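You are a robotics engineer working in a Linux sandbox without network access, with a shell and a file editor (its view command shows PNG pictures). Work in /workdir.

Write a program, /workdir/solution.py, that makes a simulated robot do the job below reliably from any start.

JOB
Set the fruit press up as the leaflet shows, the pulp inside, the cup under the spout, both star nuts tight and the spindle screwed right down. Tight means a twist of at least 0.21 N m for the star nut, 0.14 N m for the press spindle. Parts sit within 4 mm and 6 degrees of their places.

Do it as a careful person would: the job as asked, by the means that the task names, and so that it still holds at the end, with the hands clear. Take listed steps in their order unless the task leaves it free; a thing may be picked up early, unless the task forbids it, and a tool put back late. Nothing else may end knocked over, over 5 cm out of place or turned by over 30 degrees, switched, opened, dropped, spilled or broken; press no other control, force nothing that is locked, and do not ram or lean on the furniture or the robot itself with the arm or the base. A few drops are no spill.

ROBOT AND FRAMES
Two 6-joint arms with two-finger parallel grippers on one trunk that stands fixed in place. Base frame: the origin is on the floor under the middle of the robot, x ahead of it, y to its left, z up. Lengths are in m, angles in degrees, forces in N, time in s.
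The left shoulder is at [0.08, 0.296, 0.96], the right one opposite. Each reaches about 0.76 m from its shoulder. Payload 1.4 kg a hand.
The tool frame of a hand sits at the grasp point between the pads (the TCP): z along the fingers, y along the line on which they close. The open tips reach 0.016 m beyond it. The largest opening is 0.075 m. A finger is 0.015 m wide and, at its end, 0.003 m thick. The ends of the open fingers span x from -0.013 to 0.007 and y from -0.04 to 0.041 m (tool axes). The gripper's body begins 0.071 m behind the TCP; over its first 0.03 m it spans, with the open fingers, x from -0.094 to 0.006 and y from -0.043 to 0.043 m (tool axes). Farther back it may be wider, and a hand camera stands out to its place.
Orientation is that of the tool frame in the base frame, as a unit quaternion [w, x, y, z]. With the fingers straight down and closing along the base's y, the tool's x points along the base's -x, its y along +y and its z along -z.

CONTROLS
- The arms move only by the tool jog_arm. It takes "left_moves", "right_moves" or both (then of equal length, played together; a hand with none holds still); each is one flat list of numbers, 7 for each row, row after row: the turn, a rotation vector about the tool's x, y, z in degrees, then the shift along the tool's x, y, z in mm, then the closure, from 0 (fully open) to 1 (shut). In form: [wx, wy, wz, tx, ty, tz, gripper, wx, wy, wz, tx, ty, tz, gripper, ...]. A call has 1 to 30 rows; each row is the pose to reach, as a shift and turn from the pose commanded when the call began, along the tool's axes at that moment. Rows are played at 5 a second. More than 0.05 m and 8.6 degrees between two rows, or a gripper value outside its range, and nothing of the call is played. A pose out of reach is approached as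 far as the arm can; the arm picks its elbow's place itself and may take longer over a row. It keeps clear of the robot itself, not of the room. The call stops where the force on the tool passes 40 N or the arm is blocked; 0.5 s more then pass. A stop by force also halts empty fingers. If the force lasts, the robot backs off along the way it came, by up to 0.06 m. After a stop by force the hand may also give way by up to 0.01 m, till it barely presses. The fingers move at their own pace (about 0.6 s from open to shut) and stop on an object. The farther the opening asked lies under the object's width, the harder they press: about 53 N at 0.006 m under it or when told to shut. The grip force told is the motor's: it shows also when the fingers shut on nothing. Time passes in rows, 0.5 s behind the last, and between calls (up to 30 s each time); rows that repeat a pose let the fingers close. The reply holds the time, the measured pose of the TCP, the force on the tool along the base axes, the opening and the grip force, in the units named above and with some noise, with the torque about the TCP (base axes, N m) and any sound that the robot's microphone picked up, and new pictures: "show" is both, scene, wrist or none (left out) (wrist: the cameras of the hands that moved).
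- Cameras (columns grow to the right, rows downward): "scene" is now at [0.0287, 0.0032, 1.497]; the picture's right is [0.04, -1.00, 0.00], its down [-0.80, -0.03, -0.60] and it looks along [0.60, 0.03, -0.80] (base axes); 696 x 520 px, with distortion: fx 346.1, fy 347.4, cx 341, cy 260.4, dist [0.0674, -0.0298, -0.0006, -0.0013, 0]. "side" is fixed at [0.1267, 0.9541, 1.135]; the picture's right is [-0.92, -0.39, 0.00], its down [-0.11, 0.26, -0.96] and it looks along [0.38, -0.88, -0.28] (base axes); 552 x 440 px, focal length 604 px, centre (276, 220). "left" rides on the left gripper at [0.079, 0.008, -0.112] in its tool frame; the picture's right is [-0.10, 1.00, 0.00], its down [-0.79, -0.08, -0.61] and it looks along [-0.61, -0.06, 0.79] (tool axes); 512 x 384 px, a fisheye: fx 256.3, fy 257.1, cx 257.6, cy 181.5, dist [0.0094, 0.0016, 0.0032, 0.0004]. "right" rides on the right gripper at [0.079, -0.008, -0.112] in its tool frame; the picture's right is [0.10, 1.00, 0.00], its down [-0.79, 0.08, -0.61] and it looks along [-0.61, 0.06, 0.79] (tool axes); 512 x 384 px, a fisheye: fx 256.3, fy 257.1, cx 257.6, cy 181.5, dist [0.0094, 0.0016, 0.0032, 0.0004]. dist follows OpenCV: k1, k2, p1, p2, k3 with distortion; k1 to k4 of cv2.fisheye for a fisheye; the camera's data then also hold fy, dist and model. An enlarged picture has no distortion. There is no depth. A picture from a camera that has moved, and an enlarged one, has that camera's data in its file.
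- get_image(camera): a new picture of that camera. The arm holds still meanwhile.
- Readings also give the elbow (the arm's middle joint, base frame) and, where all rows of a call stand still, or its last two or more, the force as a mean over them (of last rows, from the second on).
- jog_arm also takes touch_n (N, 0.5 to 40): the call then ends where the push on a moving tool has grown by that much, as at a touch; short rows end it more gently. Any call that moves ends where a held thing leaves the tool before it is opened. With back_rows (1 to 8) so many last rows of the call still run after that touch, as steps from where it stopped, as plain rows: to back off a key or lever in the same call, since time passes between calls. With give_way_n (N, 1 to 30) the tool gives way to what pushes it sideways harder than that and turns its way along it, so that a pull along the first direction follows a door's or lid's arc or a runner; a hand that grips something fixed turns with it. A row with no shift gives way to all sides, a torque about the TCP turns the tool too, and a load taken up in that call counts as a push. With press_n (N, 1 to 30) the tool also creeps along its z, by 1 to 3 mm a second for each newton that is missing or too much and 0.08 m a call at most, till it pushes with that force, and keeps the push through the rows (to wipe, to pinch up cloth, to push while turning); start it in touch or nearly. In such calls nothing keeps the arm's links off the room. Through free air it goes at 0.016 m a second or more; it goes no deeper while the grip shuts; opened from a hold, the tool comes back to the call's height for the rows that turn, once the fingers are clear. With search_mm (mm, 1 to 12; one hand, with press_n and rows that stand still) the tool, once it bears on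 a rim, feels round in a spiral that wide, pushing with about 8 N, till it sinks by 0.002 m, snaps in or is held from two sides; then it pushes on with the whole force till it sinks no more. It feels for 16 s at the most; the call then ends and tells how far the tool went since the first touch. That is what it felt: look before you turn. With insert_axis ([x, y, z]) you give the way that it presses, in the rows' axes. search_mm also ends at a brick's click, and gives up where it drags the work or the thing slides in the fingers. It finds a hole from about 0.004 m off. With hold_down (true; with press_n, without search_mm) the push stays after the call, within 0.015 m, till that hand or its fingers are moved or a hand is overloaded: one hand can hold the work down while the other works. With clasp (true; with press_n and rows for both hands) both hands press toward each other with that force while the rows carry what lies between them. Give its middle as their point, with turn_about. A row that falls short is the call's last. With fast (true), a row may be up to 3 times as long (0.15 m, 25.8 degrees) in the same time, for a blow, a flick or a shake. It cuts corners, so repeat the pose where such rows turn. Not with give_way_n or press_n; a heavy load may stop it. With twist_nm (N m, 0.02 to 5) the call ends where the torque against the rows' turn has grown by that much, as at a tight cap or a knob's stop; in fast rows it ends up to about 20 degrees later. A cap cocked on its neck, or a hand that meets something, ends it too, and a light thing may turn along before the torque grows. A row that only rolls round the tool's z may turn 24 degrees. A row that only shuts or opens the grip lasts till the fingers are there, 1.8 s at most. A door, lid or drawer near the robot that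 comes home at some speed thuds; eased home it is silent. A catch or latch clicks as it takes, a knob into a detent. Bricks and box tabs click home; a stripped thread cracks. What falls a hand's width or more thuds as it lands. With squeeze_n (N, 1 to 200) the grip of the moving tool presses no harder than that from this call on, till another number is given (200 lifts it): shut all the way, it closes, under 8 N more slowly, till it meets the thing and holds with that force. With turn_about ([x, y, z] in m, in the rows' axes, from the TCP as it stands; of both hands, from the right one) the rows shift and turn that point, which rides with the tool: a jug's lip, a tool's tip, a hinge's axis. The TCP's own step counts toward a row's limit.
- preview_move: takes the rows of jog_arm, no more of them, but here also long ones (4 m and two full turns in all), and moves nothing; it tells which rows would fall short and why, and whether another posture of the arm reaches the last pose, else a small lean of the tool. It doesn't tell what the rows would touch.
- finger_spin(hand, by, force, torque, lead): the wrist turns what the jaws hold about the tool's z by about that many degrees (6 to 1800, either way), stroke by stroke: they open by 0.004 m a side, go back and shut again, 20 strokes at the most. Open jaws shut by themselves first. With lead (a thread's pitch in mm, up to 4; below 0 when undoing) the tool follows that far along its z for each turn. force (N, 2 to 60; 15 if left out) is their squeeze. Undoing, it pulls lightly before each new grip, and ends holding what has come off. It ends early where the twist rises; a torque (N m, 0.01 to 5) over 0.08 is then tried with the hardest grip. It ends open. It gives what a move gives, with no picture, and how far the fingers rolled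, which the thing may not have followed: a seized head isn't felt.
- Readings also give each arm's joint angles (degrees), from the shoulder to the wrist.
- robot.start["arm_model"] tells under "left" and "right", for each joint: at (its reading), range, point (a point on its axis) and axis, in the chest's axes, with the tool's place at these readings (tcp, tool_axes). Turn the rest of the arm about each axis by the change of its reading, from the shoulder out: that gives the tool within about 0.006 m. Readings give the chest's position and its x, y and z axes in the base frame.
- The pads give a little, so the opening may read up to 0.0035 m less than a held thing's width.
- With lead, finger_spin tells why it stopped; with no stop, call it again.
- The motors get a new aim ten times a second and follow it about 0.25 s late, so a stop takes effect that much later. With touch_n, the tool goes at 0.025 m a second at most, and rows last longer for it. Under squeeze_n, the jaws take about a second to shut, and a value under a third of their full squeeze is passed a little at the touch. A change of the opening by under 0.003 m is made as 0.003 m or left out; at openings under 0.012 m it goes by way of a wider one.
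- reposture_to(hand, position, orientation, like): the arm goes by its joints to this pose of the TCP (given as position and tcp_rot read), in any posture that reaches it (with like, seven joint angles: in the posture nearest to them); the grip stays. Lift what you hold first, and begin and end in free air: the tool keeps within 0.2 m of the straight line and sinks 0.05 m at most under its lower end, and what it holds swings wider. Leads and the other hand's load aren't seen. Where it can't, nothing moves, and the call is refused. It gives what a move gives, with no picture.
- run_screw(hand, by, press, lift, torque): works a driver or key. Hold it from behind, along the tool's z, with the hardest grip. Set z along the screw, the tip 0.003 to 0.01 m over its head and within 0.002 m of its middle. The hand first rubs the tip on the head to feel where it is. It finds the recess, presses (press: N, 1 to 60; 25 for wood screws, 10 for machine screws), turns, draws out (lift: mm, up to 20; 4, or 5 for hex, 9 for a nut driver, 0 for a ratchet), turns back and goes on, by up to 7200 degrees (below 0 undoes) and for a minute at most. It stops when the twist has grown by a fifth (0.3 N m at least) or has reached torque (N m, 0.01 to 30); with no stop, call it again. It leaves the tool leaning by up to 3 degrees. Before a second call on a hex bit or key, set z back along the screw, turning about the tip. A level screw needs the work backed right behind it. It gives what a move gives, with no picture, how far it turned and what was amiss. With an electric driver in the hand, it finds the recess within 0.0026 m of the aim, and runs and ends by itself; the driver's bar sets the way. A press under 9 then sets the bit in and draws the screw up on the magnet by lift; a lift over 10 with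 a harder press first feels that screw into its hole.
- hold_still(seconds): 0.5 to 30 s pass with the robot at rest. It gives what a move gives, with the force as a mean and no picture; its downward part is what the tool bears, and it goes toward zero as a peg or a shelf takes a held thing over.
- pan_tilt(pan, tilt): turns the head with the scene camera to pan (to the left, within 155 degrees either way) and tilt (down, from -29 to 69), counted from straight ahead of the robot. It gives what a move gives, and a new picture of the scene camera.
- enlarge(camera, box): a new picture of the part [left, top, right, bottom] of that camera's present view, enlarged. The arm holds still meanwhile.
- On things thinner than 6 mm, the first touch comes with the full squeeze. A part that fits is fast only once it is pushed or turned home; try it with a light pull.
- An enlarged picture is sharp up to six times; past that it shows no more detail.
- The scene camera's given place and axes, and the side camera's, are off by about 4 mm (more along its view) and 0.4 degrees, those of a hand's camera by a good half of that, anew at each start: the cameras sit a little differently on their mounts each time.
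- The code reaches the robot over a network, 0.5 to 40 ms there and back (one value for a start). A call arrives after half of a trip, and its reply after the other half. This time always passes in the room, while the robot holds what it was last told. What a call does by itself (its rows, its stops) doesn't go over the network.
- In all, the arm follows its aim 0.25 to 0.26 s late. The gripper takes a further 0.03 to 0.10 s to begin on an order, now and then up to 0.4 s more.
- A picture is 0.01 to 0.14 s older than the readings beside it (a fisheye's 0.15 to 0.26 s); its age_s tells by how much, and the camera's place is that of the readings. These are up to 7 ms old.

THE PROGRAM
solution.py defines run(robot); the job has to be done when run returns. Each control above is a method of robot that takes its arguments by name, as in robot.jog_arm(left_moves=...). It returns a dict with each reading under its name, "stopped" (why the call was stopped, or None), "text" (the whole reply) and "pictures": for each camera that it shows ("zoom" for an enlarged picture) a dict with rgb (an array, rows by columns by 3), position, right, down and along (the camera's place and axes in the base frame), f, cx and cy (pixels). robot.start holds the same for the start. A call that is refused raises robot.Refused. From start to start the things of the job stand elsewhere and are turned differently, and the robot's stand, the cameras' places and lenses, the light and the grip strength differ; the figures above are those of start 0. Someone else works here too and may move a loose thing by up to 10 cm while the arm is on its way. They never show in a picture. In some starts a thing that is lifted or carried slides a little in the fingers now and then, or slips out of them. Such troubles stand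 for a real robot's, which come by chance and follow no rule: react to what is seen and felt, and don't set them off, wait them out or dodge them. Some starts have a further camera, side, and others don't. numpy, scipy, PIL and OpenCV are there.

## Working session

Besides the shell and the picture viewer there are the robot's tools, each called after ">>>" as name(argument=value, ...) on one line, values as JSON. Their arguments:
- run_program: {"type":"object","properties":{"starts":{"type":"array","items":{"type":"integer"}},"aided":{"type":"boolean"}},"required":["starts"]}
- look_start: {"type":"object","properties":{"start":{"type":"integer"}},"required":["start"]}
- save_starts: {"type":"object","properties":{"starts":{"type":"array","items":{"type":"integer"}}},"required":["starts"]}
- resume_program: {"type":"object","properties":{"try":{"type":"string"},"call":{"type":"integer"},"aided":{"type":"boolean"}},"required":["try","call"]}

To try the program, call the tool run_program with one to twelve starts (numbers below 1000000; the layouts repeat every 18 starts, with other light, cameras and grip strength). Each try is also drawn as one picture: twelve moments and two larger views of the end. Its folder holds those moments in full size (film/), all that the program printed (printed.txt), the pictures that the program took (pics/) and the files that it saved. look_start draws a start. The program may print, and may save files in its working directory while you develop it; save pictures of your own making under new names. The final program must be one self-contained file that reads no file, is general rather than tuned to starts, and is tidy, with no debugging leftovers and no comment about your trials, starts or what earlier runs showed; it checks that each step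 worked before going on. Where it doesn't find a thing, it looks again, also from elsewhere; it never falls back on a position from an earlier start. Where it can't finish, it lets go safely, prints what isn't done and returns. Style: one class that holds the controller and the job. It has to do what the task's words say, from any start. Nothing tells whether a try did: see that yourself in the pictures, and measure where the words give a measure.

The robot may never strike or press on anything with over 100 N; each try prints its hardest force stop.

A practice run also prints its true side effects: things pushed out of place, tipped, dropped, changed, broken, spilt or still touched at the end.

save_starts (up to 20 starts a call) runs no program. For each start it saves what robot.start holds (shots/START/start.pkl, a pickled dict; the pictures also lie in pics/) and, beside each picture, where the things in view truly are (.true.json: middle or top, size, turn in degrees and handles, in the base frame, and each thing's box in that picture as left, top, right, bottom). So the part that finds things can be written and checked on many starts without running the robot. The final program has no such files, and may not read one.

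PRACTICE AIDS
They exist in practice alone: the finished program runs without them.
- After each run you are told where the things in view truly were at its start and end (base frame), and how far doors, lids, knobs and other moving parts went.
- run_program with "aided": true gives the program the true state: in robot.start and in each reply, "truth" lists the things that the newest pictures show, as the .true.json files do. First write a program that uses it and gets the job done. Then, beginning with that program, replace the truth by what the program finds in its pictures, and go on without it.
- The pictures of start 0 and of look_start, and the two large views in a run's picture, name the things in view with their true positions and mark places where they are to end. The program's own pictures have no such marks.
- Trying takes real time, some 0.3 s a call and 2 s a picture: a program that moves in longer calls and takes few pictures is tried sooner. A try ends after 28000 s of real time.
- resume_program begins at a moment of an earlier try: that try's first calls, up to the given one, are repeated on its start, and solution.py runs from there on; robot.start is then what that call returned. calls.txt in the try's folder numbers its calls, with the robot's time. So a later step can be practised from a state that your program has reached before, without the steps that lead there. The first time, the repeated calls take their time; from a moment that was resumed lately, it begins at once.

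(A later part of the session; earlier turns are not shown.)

```bash
cd /workdir; cat src/k_job.py
```

```text
    # ------------------------------------------------------------ the job

    def draw_back(self):
        """Takes the hands out of whatever they are in, and parks them."""
        for h in HANDS:
            if not self.parked(h):
                if not self.carried(h) and self.opening[h] == 0:
                    self.set_opening(h, min(self.gap(h) + 14, FULL_OPENING))
                self.withdraw(h, 40)
                self.park(h)

    def persist(self, attempt, *args):
        """Repeats an attempt until it tells that it is done; after a mishap the hands draw back and the press is measured anew."""
        troubled = False
        for _ in range(TRIES):
            try:
                if troubled:
                    self.draw_back()
                    self.find_base()
                troubled = False
                if attempt(*args):
                    return
            except RuntimeError as trouble:
                print(f"Trying again: {trouble}.")
                troubled = True
        raise RuntimeError("too many attempts have failed")

    def sits_on(self, name, target):
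        return name in self.seated and np.allclose(self.seated[name][:2, 3], target["pose"][:2, 3])

    def advance(self, name, target):
        """Takes a thing one move nearer to the target, and screws it down if it has a thread. Tells whether that is done."""
        if not self.held and not self.sits_on(name, target):
            if self.whole(name) not in self.place:
                self.find(self.whole(name))
            if self.is_at(name, target):
                self.note_seated(name, target)
            else:
                self.take(name, *self.choose(name, target))
        if self.held:
            self.put_down()
        if self.sits_on(name, target) and kind_of(name) in THREADS:
            self.screw(name)
        return self.sits_on(name, target)

    def prepare(self):
        if not self.racked:
            self.survey()
        for h in HANDS:
            self.calibrate(h)
        if "rack" not in self.place:
            self.find("rack")
        return True

    def centre(self, name, target):
        """Advances a thing that nothing guides, and checks it from above. If it is off the middle, it is taken up again a few times."""
        if not self.advance(name, target):
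            return False
        self.park(*HANDS)
        self.find_base()
        fit = self.measure(self.picture("scene", self.bounds(name, margin=0.03)), name, self.place[name], doubt((4, 4, 0.3), 0.5))
        off = norm((fit["frame"] - self.place[name])[:2, 3]) / MM
        if fit["share"] < 0.5 or off < 2.8 or sum(taken == name for taken, _, _ in self.tried) > 3:
            return True
        del self.seated[name]
        self.put(name, fit["frame"])
        self.take(name, *self.choose(name, target))
        return False

    def fit_staves(self):
        for slot in self.slot_order():
            plan = self.easiest("stave", self.takes(*self.racked), slot)
            self.persist(self.advance, plan["name"] if plan else next(iter(self.racked)), slot)

    def fit_spindle(self):
        """The spindle's heading needs a closer look than the head's before a grip is chosen."""
        self.forget("spindle")
        self.persist(self.advance, "spindle", SEATS["spindle"])

    def present_spout(self):
        """Tells whether a hand can set the cup under the spout. If none can, the press is drawn round a little by a post."""
        if any(way and way["effort"] < 2.5 for h in HANDS for way in self.ways_to_put(h, "cup", SEATS["cup"], GRIPS["cup"])):
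            return True
        base = self.place["base"]
        h = min(HANDS, key=lambda h: norm(self.shoulder[h] - self.place.get("cup", base)[:3, 3]))
        side = np.sign(apply(inv(base), self.shoulder[h])[1])
        post, options = np.array([0, side * POST_Y, 85]), []
        bases = [base @ shift(y=-side * SWIVEL_PIVOT) @ spun(2, side * a) @ shift(y=side * SWIVEL_PIVOT) for a in np.linspace(0, SWIVEL, 24)]
        for grip in grips(post, range(0, 360, 10), range(54, 85, 6), 14, 34):
            tools = [frame(apply(B, post * MM) - apply(base, post * MM)) @ base @ grip["pose"] for B in bases]
            ends = np.array([[tools[k] @ shift(z=-40), tools[k]] for k in (0, -1)])
            effort = self.efforts(h, ends[:1], np.array([34])) + self.efforts(h, ends[1:], np.array([34]), ["base", *self.seated])
            options.append((effort[0] + abs((base @ grip["pose"])[:3, 2] @ base[:3, 0]), grip, tools))
        effort, grip, tools = min(options, key=lambda option: option[0])
        if effort == np.inf:
            raise RuntimeError("neither the spout nor a post is within reach")
        self.opening[h] = grip["opening"]
        self.go(h, self.joints_at(h, tools[0] @ shift(z=-40)))
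        self.glide(h, tools[0], 6)
        if self.grasp(h, grip, 15):
            self.play(h, self.joints_at(h, tools), 3, free=False)
            self.put_base(frame((self.tool(h) - tools[-1])[:3, 3] * [1, 1, 0]) @ bases[-1])
            self.loosen_base(6.0, 4.0)
            self.set_opening(h, grip["opening"])
        self.glide(h, self.tool(h) @ shift(z=-40), 6, free=False)
        self.park(h)
        self.find_base()
        return False

    def fit_cup(self):
        self.persist(self.present_spout)
        self.persist(self.advance, "cup", SEATS["cup"])

    def steps(self):
        def fitting(name, target=None, attempt=self.advance):
            return functools.partial(self.persist, attempt, name, target or SEATS[name])

        return [("finding the parts", functools.partial(self.persist, self.prepare)), ("the strainer", fitting("strainer")),
                ("the pulp", fitting("parcel", attempt=self.centre)), ("the staves", self.fit_staves), ("the hoop", fitting("hoop")),
                ("the pressing plate", fitting("plate")), ("the cross beam", fitting("beam")),
                ("the first star nut", fitting("nut0", STUDS[0])), ("the second star nut", fitting("nut1", STUDS[1])),
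                ("the spindle", self.fit_spindle), ("the cup", self.fit_cup)]

    def let_go(self):
        """Sets down what is held and takes the hands away."""
        self.draw_back()
        if self.held:
            self.held["stops"] = itertools.chain(*(self.spots(self.held["name"], leaning) for leaning in (False, True)))
            self.put_down()
            self.draw_back()

    def run(self):
        steps = self.steps()
        try:
            while steps:
                steps[0][1]()
                steps.pop(0)
        except Exception as trouble:
            print(f"Stopped: {trouble}. Not done: {', '.join(name for name, _ in steps)}.")
        else:
            print("The press is set up.")
        try:
            self.let_go()
        except Exception as trouble:
            print(f"The hands are not clear: {trouble}.")


def run(robot):
    FruitPress(robot).run()
```

```bash
cd /workdir; cat src/i_handle.py
```

```text
    # ------------------------------------------------------------ taking and putting

    def close(self, h, squeeze):
        """Shuts the jaws until they stand still; gives their gap."""
        self.opening[h] = 0.0
        for _ in range(6):
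            before = self.gap(h)
            self.send(h, [self.aim[h]] * 2, squeeze_n=squeeze)
            if self.last[h + "_grasp_force"] > 0.6 * min(squeeze, 30) or abs(self.gap(h) - before) < 0.2:
                break
        return self.gap(h)

    def grasp(self, h, grip, squeeze):
        """Shuts the jaws. Tells whether they hold something as wide as the grip expects; if not, they open again."""
        if max(-5, -0.7 * grip["width"]) < self.close(h, squeeze) - grip["width"] < 4.5:
            return True
        self.set_opening(h, grip["opening"])
        return False

    def lose(self, name, why):
        """Gives up a thing's place, so that it will be looked for."""
        self.trace(name, self.place[name])
        self.forget(name)
        raise RuntimeError(f"the {name} {why}")

    def look_at(self, h, name):
        """Measures a thing with the hand's camera; one that is not where it was thought to be is given up."""
        whole = self.whole(name)
        pic = self.picture(h, np.vstack([self.bounds(name, margin=0.025), self.bounds(whole)]))
        if name in self.seated:
            self.sight_base(pic)
        lever = (self.place[whole][:3, 3] - self.bounds(whole).mean(0)) * [1, 1, 0]
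        fit = self.measure(pic, whole, self.place[whole], doubt((5, 5, 2), (0.4, 0.4, 2.5), lever=lever) / (1 + 8 * (name in self.seated)))
        if fit["share"] < 0.45:
            self.lose(whole, "is not where it was")
        self.put(whole, fit["frame"])

    def reach_around(self, h, name, grip):
        """Brings the open jaws down around a thing, to the tool frame grip in the thing's own. Gives the pads' miss."""
        pads = shift(*PAD)
        self.go(h, self.joints_at(h, self.above(self.place[name] @ grip, HOVER)))
        for attempt in range(3):
            self.look_at(h, name)
            goal = self.place[name] @ grip
            over = min(HOVER - 10, 10 + (self.bounds(name)[:, 2].max() - (goal @ pads)[2, 3]) / MM)
            self.glide(h, self.above(goal, over), 9)
            self.settle(h, self.above(goal, over) @ pads, spread((2, 2, 3), 2.5), pads, 3)
            self.glide(h, goal, 6, free=False)
            if (self.tool(h) @ pads)[2, 3] - (goal @ pads)[2, 3] < (4 + 2 * attempt) * MM:
                self.settle(h, goal @ pads, spread((1.5, 1.5, 1.2), 2), pads, 3)
                return inv(self.tool(h) @ pads) @ goal @ pads
            self.glide(h, self.above(goal, HOVER), 9)
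        self.lose(name, "is in the fingers' way")

    def take(self, name, plan, stop):
        """Takes a thing up as planned, in order to bring it to stop."""
        h, grip = plan["hand"], plan["grip"]
        self.opening[h] = grip["opening"]
        self.tried.append((name, h, grip["pose"]))
        miss = self.reach_around(h, name, plan["take"] @ grip["pose"])
        if not self.grasp(h, grip, SQUEEZE.get(kind_of(name), 40)):
            self.lose(name, "is not between the fingers")
        held_at = shift(*PAD) @ frame(miss[:3, 3] * [1, 0, 1], rot(rotvec(miss) * [0, 1, 0])) @ inv(grip["pose"] @ shift(*PAD))
        self.held = {"name": name, "hand": h, "weight": WEIGHT[kind_of(name)], "gap": self.gap(h), "opening": grip["opening"],
                     "wobble": np.array(grip["wobble"]), "grip": held_at, "share": 0.0,
                     "stops": itertools.chain([stop, stop], self.spots(name), self.spots(name, True), [stop] * TRIES)}
        self.held["doubt"] = self.slip((1.5, 1.0, 1.5), 1.0)
        self.trace(name, self.place[name])
        self.trace(name, self.rest_frame(stop))
        self.forget(name)
        self.glide(h, self.above(self.tool(h), HOVER), 10, rest=0, free=False)

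    def held_frame(self):
        return self.tool(self.held["hand"]) @ self.held["grip"]

    def slip(self, mm, wobbles):
        """The doubt, in the tool's axes, about a held thing that may have shifted and rocked so much between the pads."""
        return doubt(mm, wobbles * self.held["wobble"], lever=self.held["grip"][:3, 3] - PAD * MM)

    def measure_held(self, pic):
        """Improves what is known of how the thing is held. One that does not fit there may have slid down or tipped."""
        held, tool = self.held, self.tool(self.held["hand"])
        axes = np.kron(np.eye(2), tool[:3, :3])
        fit = self.measure(pic, held["name"], self.held_frame(), axes @ held["doubt"] @ axes.T)
        if fit["share"] < 0.85:
            down = np.r_[tool[2, :3] * [1, 0, 1], 0, 0, 0] * 5 * MM
            wide = held["doubt"] + np.outer(down, down) + self.slip((1.5, 0.3, 1.5), np.array([1, 4, 1]))
            slid = self.measure(pic, held["name"], self.held_frame(), axes @ wide @ axes.T)
            fit = slid if quality(slid) > quality(fit) + 0.1 else fit
        if fit["share"] > max(0.4, held["share"] - 0.15):
            held["grip"], held["doubt"], held["share"] = inv(tool) @ fit["frame"], axes.T @ fit["doubt"] @ axes, fit["share"]
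        held["doubt"], held["share"] = held["doubt"] + self.slip(0.25, 0.2), held["share"] - 0.08

    def picture_with_press(self, h, name, T):
        return self.picture(h, np.vstack([self.bounds(name, T, 0.008), apply(self.place["base"], around(0.062, RING_TOP * MM))]))

    def look_in_hand(self, with_press):
        """Measures the held thing, and the press if that is where it goes, in one picture."""
        h, name = self.held["hand"], self.held["name"]
        if with_press:
            pic = self.picture_with_press(h, name, self.held_frame())
            if not self.sight_base(pic) and not self.sight_base(self.picture(h, self.bounds("base"))):
                raise RuntimeError("the press is not where it was")
            pic["frame"] = self.camera_at(pic, self.cal)
        else:
            pic = self.picture(h, self.bounds(name, self.held_frame(), 0.008))
        self.measure_held(pic)

    def barest_posture(self, h, goal):
        """The posture on the way to goal in which the least clutter shows behind the held thing."""
        path, outline = self.route(h, goal), self.bounds(self.held["name"], self.held["grip"], 0.006)[::4]
        things = [(self.shape_of(n)["solids"], T, -4 * MM) for n, T in self.place.items()] + [([PLATFORM], np.eye(4), 0.0)]
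        behind = self.camera_place[h] + 6 * (outline - self.camera_place[h])
        bare = [unblocked(apply(T, behind), apply(T, self.camera_place[h]), things).mean() for T in self.tools_at(h, path)]
        return path[np.argmax(bare + np.linspace(0, 0.05, len(path)))]

    def seen_inside(self, home, entry):
        """Tells whether a picture shows the held thing within its guide, which ends at the frame home."""
        pic = self.picture_with_press(self.held["hand"], self.held["name"], self.held_frame())
        base = self.measure(pic, "base", self.place["base"], doubt(2, 0.5))
        part = self.measure(pic, self.held["name"], self.held_frame(), doubt((1, 1, 2), 1.5))
        off = gap_to(home, self.place["base"] @ inv(base["frame"]) @ part["frame"])[:3] / MM
        return min(base["share"], part["share"]) > 0.4 and off[2] < entry - 4.2 and norm(off[:2]) < 2.5

    def lower(self, target, plan):
        """Brings the held thing into its place.

        The camera is least sure along its line of sight, so a thing that does not enter is offered again along that line.
        """
        h, name = self.held["hand"], self.held["name"]
        entry, inside, on_press = target["entry"], max(plan["drop"], target["entry"] - 6), not target.get("loose")
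        planned = self.held["grip"]

        def look(with_press):
            self.look_in_hand(with_press)
            if lean(inv(planned) @ self.held["grip"]) > 12:
                raise RuntimeError(f"the {name} has turned in the fingers")

        def part_at(*offset):
            return self.beside(target, offset) @ plan["put"]

        def tool_at(*offset):
            return part_at(*offset) @ inv(self.held["grip"])

        def short_of(z):
            miss = (self.held_frame() - part_at(*spot, z))[:3, 3] / MM
            if norm(miss[:2]) > 6:
                raise RuntimeError(f"the {name} has caught on something")
            return miss[2]

        def sinks_to(z, slack):
            self.glide(h, tool_at(*spot, z), 4, free=False, press=0.5)
            return short_of(z) < slack or self.seen_inside(part_at(target["slide"], 0, 0), entry)

        def stir(top, bottom, rounds):
            way = np.tile(around(2.0, 0, spot, 12), (rounds, 1)) + np.outer(np.linspace(top, bottom, 12 * rounds), UP)
            tools = [part_at(*p) @ spun(2, target["rock"] * (-1) ** (k // 2)) @ inv(self.held["grip"]) for k, p in enumerate(way)]
            self.play(h, self.joints_at(h, tools), free=False, press=1.0)

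        def start():
            Q = self.joints_at(h, [raised(tool_at(*plan["approach"][0]), mm) for mm in (16, 8, 0)])
            return Q[np.argmax(self.clearance(h, Q, self.gap(h), carried=self.carried(h)) + (self.room_in_joints(h, Q) - 4).clip(max=0) / 100)]

        self.go(h, self.barest_posture(h, start()))
        look(False)
        self.go(h, start())
        look(on_press)
        for offset in plan["approach"][1:]:
            self.glide(h, tool_at(*offset), 7, rest=0)
        sight = unit(apply(inv(self.target_frame(target)) @ tool_at(0, 0, 0), self.camera_place[h])[:2])
        tolerance = spread((target["play"], target["play"], 1.2), (1.2, 1.2, 1.5 if self.shape_of(name)["period"] else 20))
        for attempt, along in enumerate((0, 0, 1.8, -1.8, 3.4, -3.4)):
            spot = sight * along + (target["slide"], 0)
            self.glide(h, tool_at(*spot, entry + 3), 7)
            look(on_press)
            self.settle(h, part_at(*spot, entry + 3), tolerance, self.held["grip"])
            short_of(entry + 3)
            if not entry:
                self.settle(h, part_at(*spot, plan["drop"] or -0.5), tolerance, self.held["grip"], 3)
                return
            entered = sinks_to(inside, 1.8)
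            if not entered and attempt:
                stir(inside - 2, inside - 2, 1)
                entered = sinks_to(inside, 1.8)
            if entered and target["snags"]:
                stir(inside, inside - target["snags"], 3)
            if entered and (inside == plan["drop"] or sinks_to(plan["drop"], 2.5 + target["snags"] / 2)):
                if target["slide"]:
                    self.glide(h, tool_at(-1.5, 0, 0), 3, free=False, press=0.5)
                return
            self.loosen_base()
            self.held["doubt"] = self.held["doubt"] + self.slip((0.7, 0.2, 0.7), 0.8)
        raise RuntimeError(f"the {name} does not go in")

    def release(self, T):
        """Lets the held thing go, which then is expected at T, and draws the hand back."""
        h, name, opening = self.held["hand"], self.held["name"], self.held["opening"]
        self.place[name], self.held = T, None
        self.set_opening(h, opening)
        self.withdraw(h)

    def withdraw(self, h, height=30):
        """Takes the hand straight up, or back along its fingers where that leaves more room."""
        T = self.tool(h)
        ways = [raised(T, height), raised(T, height / 2) @ shift(z=-height / 2), T @ shift(z=-height), raised(T, height / 3), T]
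        for goal in ways:
            path = self.line_to(h, goal, 9)
            clear = self.clearance(h, [self.joints(h), *path], self.opening[h] or self.gap(h), carried=self.carried(h))
            if self.room_in_joints(h, path).min() > 0 and clear[1:].min() > min(clear[0], 0) - 1.5 * MM:
                self.play(h, path, 3)
                return

    def is_at(self, name, target):
        """A screwed part may have gone down its thread already."""
        off = gap_to(self.target_frame(target), self.place[name])[:3] / MM
        if kind_of(name) in THREADS:
            off[2] -= np.clip(off[2], THREADS[kind_of(name)][0] - target["pose"][2, 3] / MM, 0)
        return norm(off) < 3.5 and lean(self.place[name]) < 5

    def sits(self, h, name, target):
        """Looks whether a thing just let go is in its place."""
        pic = self.picture_with_press(h, name, self.place[name])
        self.loosen_base()
        self.sight_base(pic)
        return self.sight(pic, name, self.target_frame(target), 0.45) and self.is_at(name, target)

    def note_seated(self, name, target):
        sunk = (self.target_frame(target) - self.place[name])[2, 3] / MM - 1.5 if kind_of(name) in THREADS else 0
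        self.seated[name] = raised(target["pose"], -max(0, sunk))
        self.put_base(self.place["base"])

    def put_down(self):
        """Brings the held thing to the stop that it was taken for; when that has failed twice, to a free spot."""
        h, name = self.held["hand"], self.held["name"]
        for stop in self.held["stops"]:
            plan = self.way_to_put_held(stop)
            if plan:
                break
        else:
            raise RuntimeError(f"there is no room to put the {name} down")
        self.lower(stop, plan)
        self.release(self.target_frame(stop))
        self.place[name] = self.rest_frame(stop)
        if not stop.get("loose"):
            if not self.sits(h, name, stop):
                self.forget(name)
                raise RuntimeError(f"the {name} is not seen in its place")
            self.note_seated(name, stop)
```

```bash
cd /workdir; cat src/c_parts.py; cat tmp/v48.py; ls runs/048_start79 | head -20; cat runs/048_start79/printed.txt | tail -40
```

```text
# ---------------------------------------------------------------- the parts (mm)

POST_Y, POST_SHOULDER, STUD_TOP = 86.4, 168.0, 197.0
RING_TOP, SLOT_RADIUS, WELL_FLOOR = 69.3, 50.7, 52.0
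STAVE_WIDTH, STAVE_THICKNESS, STAVE_LENGTH = 24.0, 9.0, 90.0
RACK_POCKETS = [shift(x, y, 6) for y in (-26, 26) for x in (-72, -36, 0, 36, 72)]
RACK_TOP, BLOCK_TOP = 25.0, 48.0
SPINDLE_THREAD, SPINDLE_COLLAR, KNOB_BOTTOM, KNOB_TOP, KNOB_RADIUS = 41.7, 56.6, 68.5, 83.6, 26.5


def base_shape():
    foot = [(-74, -60), (-46, -104), (46, -104), (134, -34), (134, 34), (46, 104), (-46, 104), (-74, 60)]
    edges = [slab(foot, 0, 4.6, RED, 6, 6), circle(72, 64.7, SHADE)[3:-2], circle(68, 64.7, LIGHT, (1, 0))[3:-2],
             circle(72, 47.3, LIGHT, (0, 1))[3:-2], outline(decagon(42.4), RING_TOP, LIGHT, -1, 2),
             outline(decagon(59.6), RING_TOP, LIGHT, 1, 2), outline(oblong(71.3, 74.3, -16, 16), 12.9, LIGHT, 1, 1)]
    edges += [outline(np.array(oblong(46, 55.5, -12.4, 12.4)) @ spun(2, 18 + 36 * k)[:2, :2].T, RING_TOP, LIGHT, -1, 2)
              for k in range(10)]
    solids = [prism(foot, 0, 4.6), tube(72, 47.3, WELL_FLOOR), tube(72, 47.3, 64.7, 68), tube(59.6, 47.3, RING_TOP, 44),
              prism(oblong(60, 90, -10, 10), 47.3, 63), tube(24, 0, 47.3)]
    barrels = []
    for s in (1, -1):
        at, rail = (0, s * POST_Y), oblong(84, 124, s * 29 - 2, s * 29 + 2)
        edges += [circle(7, POST_SHOULDER, ANY, at=at)[::2], circle(3.3, STUD_TOP, ANY, at=at)[::2], outline(rail, 12.9, LIGHT, 1, 1)]
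        barrels += [(*at, 7, 120, 160, ANY), (*at, 4, 176, 192, ANY)]
        solids += [tube(7, 0, POST_SHOULDER, 0, at), tube(4, 0, STUD_TOP, 0, at), tube(11, 0, 20, 0, at), prism(rail, 0, 12.9)]
    rim = np.vstack([np.linspace(a, b, 5)[:-1] for a, b, _ in sides(foot, 3)])
    return shape(edges, barrels, solids, [(RED, around(64, 62), rim * [0.92, 0.92, 1])], [rim * [1.09, 1.09, 1]], 360, 220)


def stave_shape():
    """The ends are chamfered."""
    section = oblong(-STAVE_WIDTH / 2, STAVE_WIDTH / 2, -STAVE_THICKNESS / 2, STAVE_THICKNESS / 2)
    edges, walls = [], sides(section, 0)
    for (a, b, n), (_, _, m) in zip(walls, walls[1:] + walls[:1]):
        edges.append(line(b + 3 * UP, b + (STAVE_LENGTH - 3) * UP, -n - m, WOOD, (n, m), 5))
        ends, bevel, step = np.array([a, b]) - np.outer([-1.8, 1.8], unit(b - a)), unit(n - UP), norm(b - a) ** 0.5 / 4.5
        edges += [line(*(ends + 1.5 * UP), UP - n, WOOD, (n, bevel), step), line(*(ends - 1.5 * n), UP - n, WOOD, (bevel, -UP), step)]
        edges += [line(*(ends + STAVE_LENGTH * UP - 1.5 * d), -n - UP, ANY, step=norm(b - a) / 7) for d in (n, UP)]
    return shape(edges, [], [prism(section, 0.6, STAVE_LENGTH - 0.6)], [(WOOD, points([0, -8, 8], [0], [45, 8, 26, 64, 82]))],
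                 [points([-19, 19], [0], [15, 45, 75]), points([0], [0], [-8, 98])], 180, 92, 0.45)


def rack_shape(filled):
    """The rack with a stave in each of the pockets listed."""
    body, stave = oblong(-96.2, 96.2, -46, 46), SHAPES["stave"]["edges"][::2]
    edges, solids = [slab(body, 0, RACK_TOP, BROWN, 3, 5)], [prism(body, 0, RACK_TOP)]
    inside = [(BROWN, points([-90, 90], [0, -38, 38], [20]), points([-54, -18, 18, 54], [-40, 40], [20]))]
    for k in filled:
        x, y, z = RACK_POCKETS[k][:3, 3] / MM
        edges.append(stave[stave[:, 2] > 0.02] + np.r_[RACK_POCKETS[k][:3, 3], np.zeros(13)])
        solids.append(prism(oblong(x - 12, x + 12, y - 4.5, y + 4.5), z, z + STAVE_LENGTH - 0.6))
        inside.append((WOOD, points([x], [y], [55, 88])))
    return shape(edges, [], solids, inside, [points([-110, 110], [-30, 0, 30], [12]), points([-70, 0, 70], [-58, 58], [12])], 360, 150)


def spindle_shape():
    middle, neck = (KNOB_BOTTOM + KNOB_TOP) / 2, SPINDLE_COLLAR + 5.2
    out, lobe = around(1, 0, n=56), np.arange(56)[:, None] * 16 * math.pi / 56
    radius = KNOB_RADIUS - 1.83 * (1 + np.cos(lobe))
    along = unit(radius * np.cross(UP, out) + 8 * 1.83 * np.sin(lobe) * out)
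    n = np.cross(along, UP)
    knob = []
    for z, cap in ((KNOB_BOTTOM, -UP), (KNOB_TOP, UP)):
        rim, bevel = radius * out + z * UP, unit(n + cap)
        knob += [edge_rows(rim - 1.4 * cap, along, -bevel, ANY, (n, bevel)), edge_rows(rim - 1.4 * n, along, -bevel, ANY, (bevel, cap))]
    return shape([*knob, circle(3.2, 0.3, ANY, cap=-1)[::2], circle(10, SPINDLE_COLLAR, ANY, cap=-1), circle(10, neck, ANY)],
                 [(0, 0, 5.15, 4, SPINDLE_THREAD, ANY), (0, 0, 9.6, neck + 1, KNOB_BOTTOM, DARK)],
                 [tube(5, 0.5, SPINDLE_COLLAR), tube(9.3, SPINDLE_COLLAR, KNOB_BOTTOM), tube(24.6, KNOB_BOTTOM + 1, KNOB_TOP - 1)],
                 [(DARK, points([0], [0], [middle]), around(19, KNOB_BOTTOM + 3), around(19, KNOB_TOP - 3))],
                 [points([0], [-34, 34], [middle]), points([0], [-26, 26], [KNOB_BOTTOM - 14, KNOB_TOP + 12])], 0, 88, 0.6, (0, 15, 30))


def nut_shape():
    """A knob with a domed top, on a round hub that tells its size best."""
    out = around(1, 0, n=24)
    dome = [edge_rows(around(r, z, n=24), np.cross(UP, out), -UP, ANY, (unit(out * a + UP), unit(out * b + UP)))
            for r, z, a, b in ((4.1, 18.1, 0.08, 0.24), (8.2, 17.1, 0.24, 0.4))]
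    return shape([circle(14.4, 15.4, ANY), circle(14.4, 15.4, DARK, cap=1), circle(12.3, 15.4, ANY), circle(14.3, 5.4, DARK, cap=-1),
                  circle(9.7, 0, DARK, cap=-1), *dome], [(0, 0, 14.4, 6.5, 14.5, DARK), *[(0, 0, 9.7, z, z + 3, DARK) for z in (0.2, 1, 1.8)]],
                 [tube(14.4, 5.4, 15.4), tube(9.7, 0, 15.4), tube(8, 0, 17.2)],
                 [(DARK, points([0], [0], [10]), around(11.5, 10, n=12))], [around(24, 9), around(31, 9)], 0, 23, 0.35)


def beam_shape():
    bar = oblong(-102, 102, -15, 15)
    edges = [slab(bar, 0, 16, RED, 5), circle(12, 24, WOOD), circle(6.1, 24, WOOD, (1, 0))]
    edges += [circle(4.4, 16, LIGHT, (1, 0), (s * POST_Y, 0)) for s in (1, -1)]
    return shape(edges, [], [prism(bar, 0, 16), tube(12, 0, 24)],
                 [(RED, points([-30, 30, -60, 60, -96, 96], [-10, 10], [9])), (WOOD, around(9.5, 20.5, n=8))],
                 [points([-80, -30, 30, 80], [-26, 26], [8]), points([-113, 113], [-8, 8], [8])], 180, 106)


def block_shape():
    body = oblong(-28, 28, -28, 28)
    return shape([slab(body, 0, BLOCK_TOP, BROWN), circle(6.4, BLOCK_TOP, LIGHT, (1, 0))], [], [prism(body, 0, BLOCK_TOP)],
                 [(BROWN, points([-22, 22], [-22, 22], [BLOCK_TOP - 3, 4]), around(14, BLOCK_TOP, n=4))], [around(48, 26)], 90, 68)


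SHAPES = {
    "base": base_shape(), "stave": stave_shape(), "spindle": spindle_shape(), "beam": beam_shape(), "block": block_shape(), "nut": nut_shape(),
    "strainer": shape([circle(40.9, 18, ANY), circle(37.8, 18, ANY), circle(41.4, 0, ANY, cap=-1), circle(32, 4, ANY)], [],
                      [tube(41.5, 0, 18, 37.5), tube(41.5, 0, 4)],
                      [(GREY, around(12, 4, n=6), around(26, 5), around(37, 12))], [around(53, 9)], 0, 46),
    "parcel": shape([circle(26.1, 53.8, ANY, cap=1), circle(27.1, 2.7, ANY, cap=-1), circle(29.6, 26.2, LIGHT, (0, 1)), circle(29.6, 29.1, LIGHT, (0, -1))],
                    [(0, 0, 29.3, z, z + 11, ANY) for z in (13, 32)], [tube(27, 0, 54), tube(29.3, 9, 46)],
                    [(WOOD, points([0], [0], [54, 42]), around(23, 52), around(23, 4))], [around(50, 27)], 0, 62, 1.3),
    "hoop": shape([circle(62.5, 16, ANY), circle(47, 16, ANY), circle(62.5, 0, GREY, cap=-1), circle(47, 12.5, ANY)], [],
                  [tube(62.5, 0, 16, 58.5), tube(62.5, 12.5, 16, 47)],
                  [(GREY, around(52, 16, n=18), around(59, 16, n=18))], [around(25, 8), around(74, 8)], 0, 66),
    "plate": shape([circle(44.5, 13, WOOD, cap=1), circle(44.5, 0, WOOD, cap=-1), circle(12.8, 34, ANY), circle(8.7, 34, ANY),
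                    circle(12.8, 13, DARK, cap=-1)], [(0, 0, 12.8, 15, 32, DARK)], [tube(44.5, 0, 13), tube(12.8, 0, 34)],
                   [(WOOD, around(39, 12, n=16)), (DARK, around(6, 30, n=6))], [around(55, 6)], 0, 48),
    "cup": shape([circle(26, 38.6, ANY, cap=1), circle(23, 38.9, ANY), circle(25.7, 0.5, ANY, cap=-1), circle(23, 3, ANY)],
                 [(0, 0, 26, 4, 35, ANY)], [tube(26, 0, 39.4, 23), tube(26, 0, 3)],
                 [(SHADE, points([0], [0], [40]), around(9, 40, n=6), around(18, 40))], [around(44, 20)], 0, 48),
}
SHAPES["rack"] = rack_shape([])

# The least score, of 2 at best, at which a search believes in a thing; small dark or grey things have lookalikes.
BELIEF = {"cup": 1.55, "nut": 1.5, "stave": 1.35}


def kind_of(name):
    return name.rstrip("0123456789")


def on_side(height, length):
    return shift(z=height) @ spun(0, 90) @ shift(z=-length / 2)


# How things lie on the table: the spindle on its knob, and on its tip unless it leans on something; others upright until they fall.
SPINDLE_SLOPE = math.degrees(math.atan2(KNOB_RADIUS - 4.9, KNOB_BOTTOM - 1.5))
RESTS = {"spindle": [spun(1, slope - 90) @ shift(KNOB_RADIUS, 0, -KNOB_BOTTOM - 1) for slope in (SPINDLE_SLOPE, 2)]}
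FALLS = {"stave": [on_side(STAVE_THICKNESS / 2, STAVE_LENGTH)], "parcel": [on_side(29.3, 54)], "cup": [on_side(26, 39.4)],
         "beam": [on_side(15, 16)]}
END_OVER_END = shift(z=STAVE_LENGTH) @ spun(0, 180)


# ---------------------------------------------------------------- how the parts are held and where they go

PAD = np.array([-2.0, 0.0, 10.0])


def grips(point, yaws, tilts, width, opening, cost=0.0, roll=0.0, wobble=(0.8, 2.5, 0.8)):
    """Ways to hold a thing with the pads' ends at a point of it.

    Each has the tool's frame in the thing's, the jaws' widths, and by how many degrees the thing may turn about the tool's axes.
    """
    return [{"pose": shift(*point) @ spun(0, roll) @ hand_frame((0, 0, 0), yaw, tilt) @ shift(*-PAD), "width": width,
             "opening": opening, "cost": cost + min(1.0, (tilt / 100) ** 2), "wobble": wobble} for yaw in yaws for tilt in tilts]


def wall_grips(radius, z, width, opening, cost=0.0, flare=0.0):
    return [g for s in (1, -1) for g in grips((0, s * radius, z), [0], TILTS, width, opening, cost, -s * flare, (2.5, 2.5, 0.8))]


def stave_grips(z, yaw, width, opening, cost=0.0):
    return grips((0, 0, z), [yaw], TILTS, width, opening, cost, wobble=(0.6, 1.2, 0.8) if yaw else (0.35, 1.2, 0.35))


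TILTS = range(-24, 73, 6)
GRIPS = {
    "strainer": wall_grips(38.3, 16.5, 7.5, 18, flare=10),
    "parcel": grips((0, 0, 34), [0], TILTS, 59, 75),
    "stave": stave_grips(72, 0, 9, 20) + stave_grips(79, 0, 9, 17, 0.3) + stave_grips(76, 90, 24, 30, 0.4) + stave_grips(86, 90, 24, 30, 0.8),
    "hoop": wall_grips(54.7, 13, 15.5, 32),
    "plate": grips((0, 0, 24), [0], TILTS, 25.5, 40),
    "beam": (grips((0, 0, 10.5), [0], TILTS, 30, 46) + [g for x in (25, -25) for g in grips((x, 0, 10.5), [0], TILTS, 30, 46, 0.3)]
             + grips((0, 0, 26), [60, 90, 120], TILTS, 24, 38, 1.5)),
    "nut": grips((0, 0, 12.5), [0], [*TILTS, -30, -36], 29, 45),
    "spindle": (grips((0, 0, 75), [0], [*range(-24, 127, 6), *range(-120, -24, 12)], 53, 68)
                + [dict(g, pose=g["pose"] @ spun(2, a), cost=2.0) for g in grips((-18.5, 0, 76), [0], [90], 15, 28) for a in (90, -90)]
                + [g for z in (22, 42) for g in grips((0, 0, z), [0], [*range(54, 163, 12), *range(-162, -53, 12)], 10, 24, 0.5)]),
    "cup": grips((0, 0, 28), [0], TILTS, 52, 66) + wall_grips(24.5, 33, 3, 15, 0.5),
}
FALLEN_GRIPS = {"stave": grips((0, -4.5, 74), [90], range(42, 109, 6), 24, 38) + grips((0, 4.5, 74), [90], range(-72, -41, 6), 24, 38),
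                "parcel": grips((0, 0, 34), [0], range(-72, 109, 6), 59, 75),
                "cup": grips((0, 0, 26), [0], range(-72, 109, 6), 52, 66),
                "beam": [g for x in (30, -30) for g in grips((x, 8, 8), [0, 180], TILTS, 16, 27, roll=-90)]}
SQUEEZE = {"parcel": 6, "cup": 15, "strainer": 25}
WEIGHT = {"beam": 1.8, "parcel": 1.2, "spindle": 0.8, "hoop": 0.85, "plate": 0.55, "strainer": 0.5, "cup": 0.3, "stave": 0.2, "nut": 0.2}


def seat(pose, entry, play, approaches, drops=(0,), slide=0.0, rock=0.0, snags=0.0):
    """A part's place on the base.

    entry is the height over it where the part meets its guide (0 if it has none), and play the room that it has there. It comes by one
    of the approaches, each a list of shifts from its place, and may be let go at one of the heights drops. With slide
    it goes down so far out along x, and is then pushed in. While it feels for its guide it is turned to and fro by rock.
    Over the next snags of its way something may jut into the guide.
    """
    return {"pose": pose, "entry": entry, "play": play, "approaches": approaches, "drops": drops, "slide": slide, "rock": rock, "snags": snags}


def from_above(height):
    return [[(0, 0, height)]]


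SLOT_FLOOR, PULP_FLOOR, BUSH_TOP = WELL_FLOOR, WELL_FLOOR + 4, POST_SHOULDER + 24
SLOTS = [seat(spun(2, 36 * k - 72) @ shift(0, SLOT_RADIUS, SLOT_FLOOR), RING_TOP - SLOT_FLOOR, 0.6,
              [[(0, 28, 36), (0, 0, 27)], [(0, 0, 100)]], (0, 6, 11), rock=3.0) for k in range(10)]
STUDS = [seat(shift(0, s * POST_Y, STUD_TOP - 6), 6, 0.7, from_above(25)) for s in (1, -1)]
SEATS = {
    "strainer": seat(shift(z=WELL_FLOOR), RING_TOP - WELL_FLOOR, 0.6, from_above(35), (10, 12.5)),
    "parcel": seat(shift(z=PULP_FLOOR), 0, 1.0, [[(0, 0, 35), (0, 0, 16)]], (3,)),
    "hoop": seat(shift(z=SLOT_FLOOR + STAVE_LENGTH - 12.5), 12.5, 0.7, from_above(30), (7,)),
    "plate": seat(shift(z=PULP_FLOOR + 54), SLOT_FLOOR + STAVE_LENGTH + 3.5 - PULP_FLOOR - 54, 0.7, from_above(54),
                  (0, 6, 12, 18), snags=8),
    "beam": seat(shift(z=POST_SHOULDER) @ spun(2, 90), STUD_TOP - POST_SHOULDER, 0.5, from_above(44), (0, 8), rock=1.0),
    "spindle": seat(shift(z=BUSH_TOP - SPINDLE_THREAD), SPINDLE_THREAD, 0.7, from_above(62), (0, 10)),
    "cup": seat(shift(100.5, 0, 4.6), 8.3, 1.0, [[(42, 0, 30)]], slide=27),
}
# Drawn by one post, the press turns about a point so far toward the other one; this is how far it is turned at a time.
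SWIVEL_PIVOT, SWIVEL = 65.0, 28.0
# The height at which a screwed part is right down, its pitch, and the twist that it is given (N m).
THREADS = {"nut": (POST_SHOULDER + 16, 1.25, 0.35), "spindle": (BUSH_TOP - SPINDLE_COLLAR, 2.0, 0.265)}
import numpy as np
D={72:((530,39,73),[(542,18),(518,0),(486,-1),(516,96),(542,78),(450,47),(461,17),(552,49),(485,95),(460,76)],(500,47),(504,47),(501,48),(499,46),(501,47)),
74:((475,-50,-90),[(475,-9),(475,-91),(535,-9),(505,-100),(505,1),(457,-34),(457,-66),(553,-35),(553,-66),(535,-91)],(505,-50),(507,-50),(505,-50),(503,-50),(505,-50)),
75:((434,-60,-89),[(464,-110),(463,-9),(493,-17),(494,-99),(511,-43),(433,-19),(415,-44),(416,-75),(435,-101),(512,-74)],(464,-60),(466,-59),(464,-59),(462,-59),(463,-59)),
77:((420,-99,-89),[(498,-83),(479,-58),(450,-149),(449,-49),(498,-114),(402,-115),(402,-84),(420,-59),(421,-140),(480,-139)],(451,-100),(452,-101),(450,-99),(450,-101),(449,-99)),
79:((480,-101,-90),[(510,-50),(511,-151),(540,-141),(539,-59),(558,-115),(481,-142),(462,-117),(480,-60),(461,-86),(558,-85)],(510,-101),(514,-100),(509,-100),(509,-101),(510,-100)),
80:((437,13,-89),[(514,30),(496,55),(436,54),(468,-37),(515,-1),(497,-26),(438,-28),(418,29),(419,-3),(466,64)],(466,13),(468,14),(467,14),(464,13),(466,14)),
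81:((446,66,-92),[(525,80),(507,105),(429,82),(475,15),(478,116),(505,24),(446,25),(524,49),(428,51),(448,107)],(475,65),(476,65),(476,65),(475,64),(476,65)),
83:((428,-152,-90),[(429,-112),(458,-101),(459,-202),(488,-111),(507,-136),(411,-137),(412,-168),(430,-192),(488,-192),(507,-168)],(458,-152),(458,-153),(461,-151),(459,-151),(458,-151)),
84:((428,39,-89),[(487,81),(427,80),(459,-11),(457,90),(507,25),(429,-2),(409,54),(410,23),(505,56),(488,-1)],(457,39),(459,39),(457,39),(456,39),(457,40)),
85:((379,-143,-94),[(362,-125),(376,-184),(456,-164),(458,-133),(413,-95),(360,-157),(382,-102),(435,-188),(441,-106),(405,-195)],(408,-145),(409,-145),(408,-145),(408,-146),(408,-145)),
87:((605,7,-96),[(589,24),(610,47),(641,54),(660,-40),(669,41),(601,-34),(629,-47),(585,-6),(681,-17),(684,14)],(635,4),(635,4),(634,3),(633,2),(634,4)),
89:((436,-61,-94),[(498,-25),(421,-45),(435,-101),(513,-82),(470,-13),(419,-75),(515,-51),(440,-21),(493,-106),(463,-113)],(466,-64),(467,-64),(470,-62),(467,-63),(465,-63))}
for k,(b,st,*p) in D.items():
    a=np.radians(b[2]+90); ax1=np.array(b[:2])+29.7*np.array([np.cos(a),np.sin(a)]); ax2=np.mean(st,0); ax=(ax1+ax2)/2
    print(k,'axis',ax1.round(1),ax2.round(1),' '.join(f'{n} {np.linalg.norm(np.array(q)-ax):.1f}' for n,q in zip(('strainer','pulp','hoop','plate','beam'),p)),'stave r',np.linalg.norm(st-ax,axis=1).min().round(1),np.linalg.norm(st-ax,axis=1).max().round(1))
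calls.txt
film
film.png
pics
printed.txt
solution.py
Trying again: the stave1 has caught on something.
The press is set up.
```

```bash
cd /workdir; ls runs | grep -E "^04[2-4]" | tr '\n' ' '; echo; d=$(ls -d runs/043_* | head -1); ls $d; for d in runs/043_*; do echo == $d; grep -h -i -E "parcel" $d/log* 2>/dev/null | tail -6 | cut -c1-230; done; ls tmp | tr '\n' ' '
```

```text
042_start36 042_start43 042_start50 042_start52 042_start55 042_start56 042_start61 042_start66 042_start68 042_start70 042_start71 042_start73 043_start36 043_start44 043_start46 043_start52 043_start55 043_start66 043_start68 043_start70 044_start54 044_start57 044_start59 044_start62 044_start63 044_start64 044_start65 044_start67 044_start69 044_start76 044_start78 044_start88 
calls.txt
ck
film
film.png
fit
log.txt
pics
printed.txt
solution.py
watchdog.txt
== runs/043_start36
[130 265s]   measure parcel 0.82/0.71 -1.0 0.2 -0.7 0.2 1.7 -0.0
[130 265s]   held 0.7 0.4 1.0 0.6 1.0 0.7 TRUTH parcel -0.1 1.0 -1.0 tilt 1 est 0.2 yaw -41.0 off 3.7 0.8 -0.5
[135 272s]   measure parcel 0.88/0.83 -0.6 0.8 -0.8 0.3 0.5 0.0
[135 272s]   sight left parcel True
[135 272s] SITS parcel True -0.6 0.8 -0.8 targetTRUTH parcel 0.0 0.0 -0.5 tilt 0 est 0.1 yaw -41.0 off 3.6 0.8 -0.5
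[141 283s]   measure parcel 0.86/0.86 -0.4 0.5 0.0 -0.0 0.1 -0.0
== runs/043_start44
[121 245s]   measure parcel 0.74/0.69 -0.6 0.2 0.2 0.3 0.3 -0.0
[121 245s]   held 0.7 0.4 1.0 0.7 1.0 0.7 TRUTH parcel -0.1 0.9 -1.9 tilt 0 est 0.2 yaw -41.1 off -0.8 2.1 -0.5
[127 253s]   measure parcel 0.87/0.82 -0.9 0.7 -1.2 0.2 -0.3 0.0
[127 253s]   sight left parcel True
[127 253s] SITS parcel True -0.9 0.7 -1.2 targetTRUTH parcel 2.0 -0.1 -0.5 tilt 0 est 0.0 yaw -42.0 off -1.0 2.1 -0.5
[133 264s]   measure parcel 0.85/0.85 -2.1 0.2 0.0 0.0 0.0 0.0
== runs/043_start46
[122 256s]   measure parcel 0.88/0.73 -0.3 0.1 -0.1 0.1 -0.2 -0.0
[122 256s]   held 0.7 0.4 1.1 0.6 1.0 0.7 TRUTH parcel -1.4 0.6 -0.4 tilt 1 est 0.3 yaw -37.1 off -3.8 -4.5 -0.7
[126 260s]   measure parcel 0.88/0.83 -0.9 0.0 -1.0 0.7 0.3 0.0
[126 260s]   sight left parcel True
[126 260s] SITS parcel True -0.9 0.0 -1.0 targetTRUTH parcel -0.4 1.1 -0.5 tilt 0 est 0.0 yaw -37.0 off -3.7 -4.4 -0.7
[132 272s]   measure parcel 0.85/0.85 -1.0 -0.5 0.0 0.0 0.0 -0.0
== runs/043_start52
[172 337s]   measure parcel 0.81/0.71 -0.1 0.1 0.4 0.1 0.4 -0.0
[172 337s]   held 0.7 0.4 1.0 0.7 1.0 0.6 TRUTH parcel -1.1 0.8 -2.1 tilt 1 est 0.6 yaw -13.9 off -2.6 -0.8 0.6
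[176 342s]   measure parcel 0.88/0.80 -0.1 0.9 -0.5 0.2 0.4 -0.0
[176 342s]   sight right parcel True
[176 342s] SITS parcel True -0.1 0.9 -0.5 targetTRUTH parcel -2.1 0.7 -0.5 tilt 0 est 0.0 yaw -13.0 off -2.5 -0.9 0.8
[182 353s]   measure parcel 0.87/0.87 1.1 1.1 0.0 -0.0 0.1 -0.0
== runs/043_start55
[111 217s]   measure parcel 0.88/0.85 -0.3 0.1 0.4 0.2 0.3 -0.0
[111 217s]   held 0.7 0.4 1.0 0.6 0.8 0.8 TRUTH parcel -1.3 0.0 -1.5 tilt 0 est 0.9 yaw -19.1 off 2.0 -0.3 -0.4
[117 225s]   measure parcel 0.76/0.76 0.2 0.1 -0.2 0.4 0.2 0.0
[117 225s]   sight left parcel True
[117 225s] SITS parcel True 0.2 0.1 -0.2 targetTRUTH parcel -1.2 0.4 -0.5 tilt 0 est 0.0 yaw 11.0 off 2.2 -0.3 -0.0
[123 235s]   measure parcel 0.88/0.85 0.3 -0.8 0.0 0.0 0.1 0.0
== runs/043_start66
[123 250s]   measure parcel 0.85/0.80 -0.0 0.2 -0.0 0.1 0.0 0.0
[123 250s]   held 0.7 0.4 1.0 0.6 0.7 0.8 TRUTH parcel -1.0 -0.3 -0.6 tilt 1 est 0.2 yaw -30.9 off 4.5 -1.1 -1.0
[131 261s]   measure parcel 0.80/0.80 -0.2 0.1 -0.6 0.8 0.3 0.0
[131 261s]   sight left parcel True
[131 261s] SITS parcel True -0.2 0.1 -0.6 targetTRUTH parcel -0.6 0.3 -0.5 tilt 0 est 0.0 yaw 26.0 off 4.3 -0.9 -0.9
[137 272s]   measure parcel 0.86/0.86 -0.3 -1.3 0.0 0.0 0.1 -0.0
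== runs/043_start68
[122 262s]   measure parcel 0.86/0.75 -0.0 0.0 -0.1 -0.0 0.1 0.0
[122 262s]   held 0.7 0.4 1.0 0.7 0.9 0.6 TRUTH parcel 0.1 -0.7 -1.6 tilt 0 est 0.3 yaw -25.3 off -0.3 5.2 0.2
[128 270s]   measure parcel 0.90/0.82 -0.1 0.5 -0.9 -0.0 0.2 -0.0
[128 270s]   sight left parcel True
[128 270s] SITS parcel True -0.1 0.5 -0.9 targetTRUTH parcel 0.1 -1.3 -0.5 tilt 0 est 0.0 yaw -26.0 off -0.3 5.2 0.4
[134 282s]   measure parcel 0.81/0.81 -0.2 0.7 0.0 0.0 0.1 -0.0
== runs/043_start70
[155 288s]   measure parcel 0.88/0.76 -0.3 0.0 0.1 0.0 0.2 -0.0
[155 288s]   held 0.7 0.4 1.0 0.7 1.0 0.6 TRUTH parcel -2.3 -0.2 -1.1 tilt 1 est 0.7 yaw 14.1 off -1.9 1.9 1.3
[162 297s]   measure parcel 0.88/0.82 -0.0 -0.7 -0.0 -0.2 0.2 0.0
[162 297s]   sight left parcel True
[162 297s] SITS parcel True -0.0 -0.7 -0.0 targetTRUTH parcel -2.4 0.9 -0.5 tilt 0 est 0.0 yaw 28.0 off -1.8 1.9 1.3
[168 310s]   measure parcel 0.83/0.83 1.4 -0.9 0.0 0.0 0.1 -0.0
__pycache__ arm12.pkl arm8.pkl armfit.py armmodel.py b1.py b2.py b3.py basefit.pkl basefit.py bs.py bundle.py cam.py crop.py cu1.py cu2.py cu3.py cupfit.py cupfit2.py dim.py dim_sp.py dim_st.py e.py e1.py e2.py e3.py e4.py e5.py e6.py e7.py ed.py ends.py ends042.png fake.py fits.py found.pkl found2.pkl found_023.pkl fr.py g0.png g1.png g1.py g2.png g2.py g3.py g5.py g6.py ghost.py hp.py hp2.py hp3.py k1.py kin.py l1.py lf.py m.png m1.png m2.png m3.png meas.py mont.py n31.py n32.py nut1.py nut2.py nutfit.py off.py partfit.py pb.py pc.py pd.py pv.py pv2.py q.py q1.py r1.py refit.py rz.py sp5.py sp6.py sp7.py sp8.py spfit.py stat.py stat2.py stat3.py stat4.py stat5.py stat6.py stfit.py strfit.py sv.py sv2.py sv3.py t.py t1.py t2.py t3.py t5.py truth.py turn.py tw.py tw2.py v48.py vis.py w1.py z1.py 
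```

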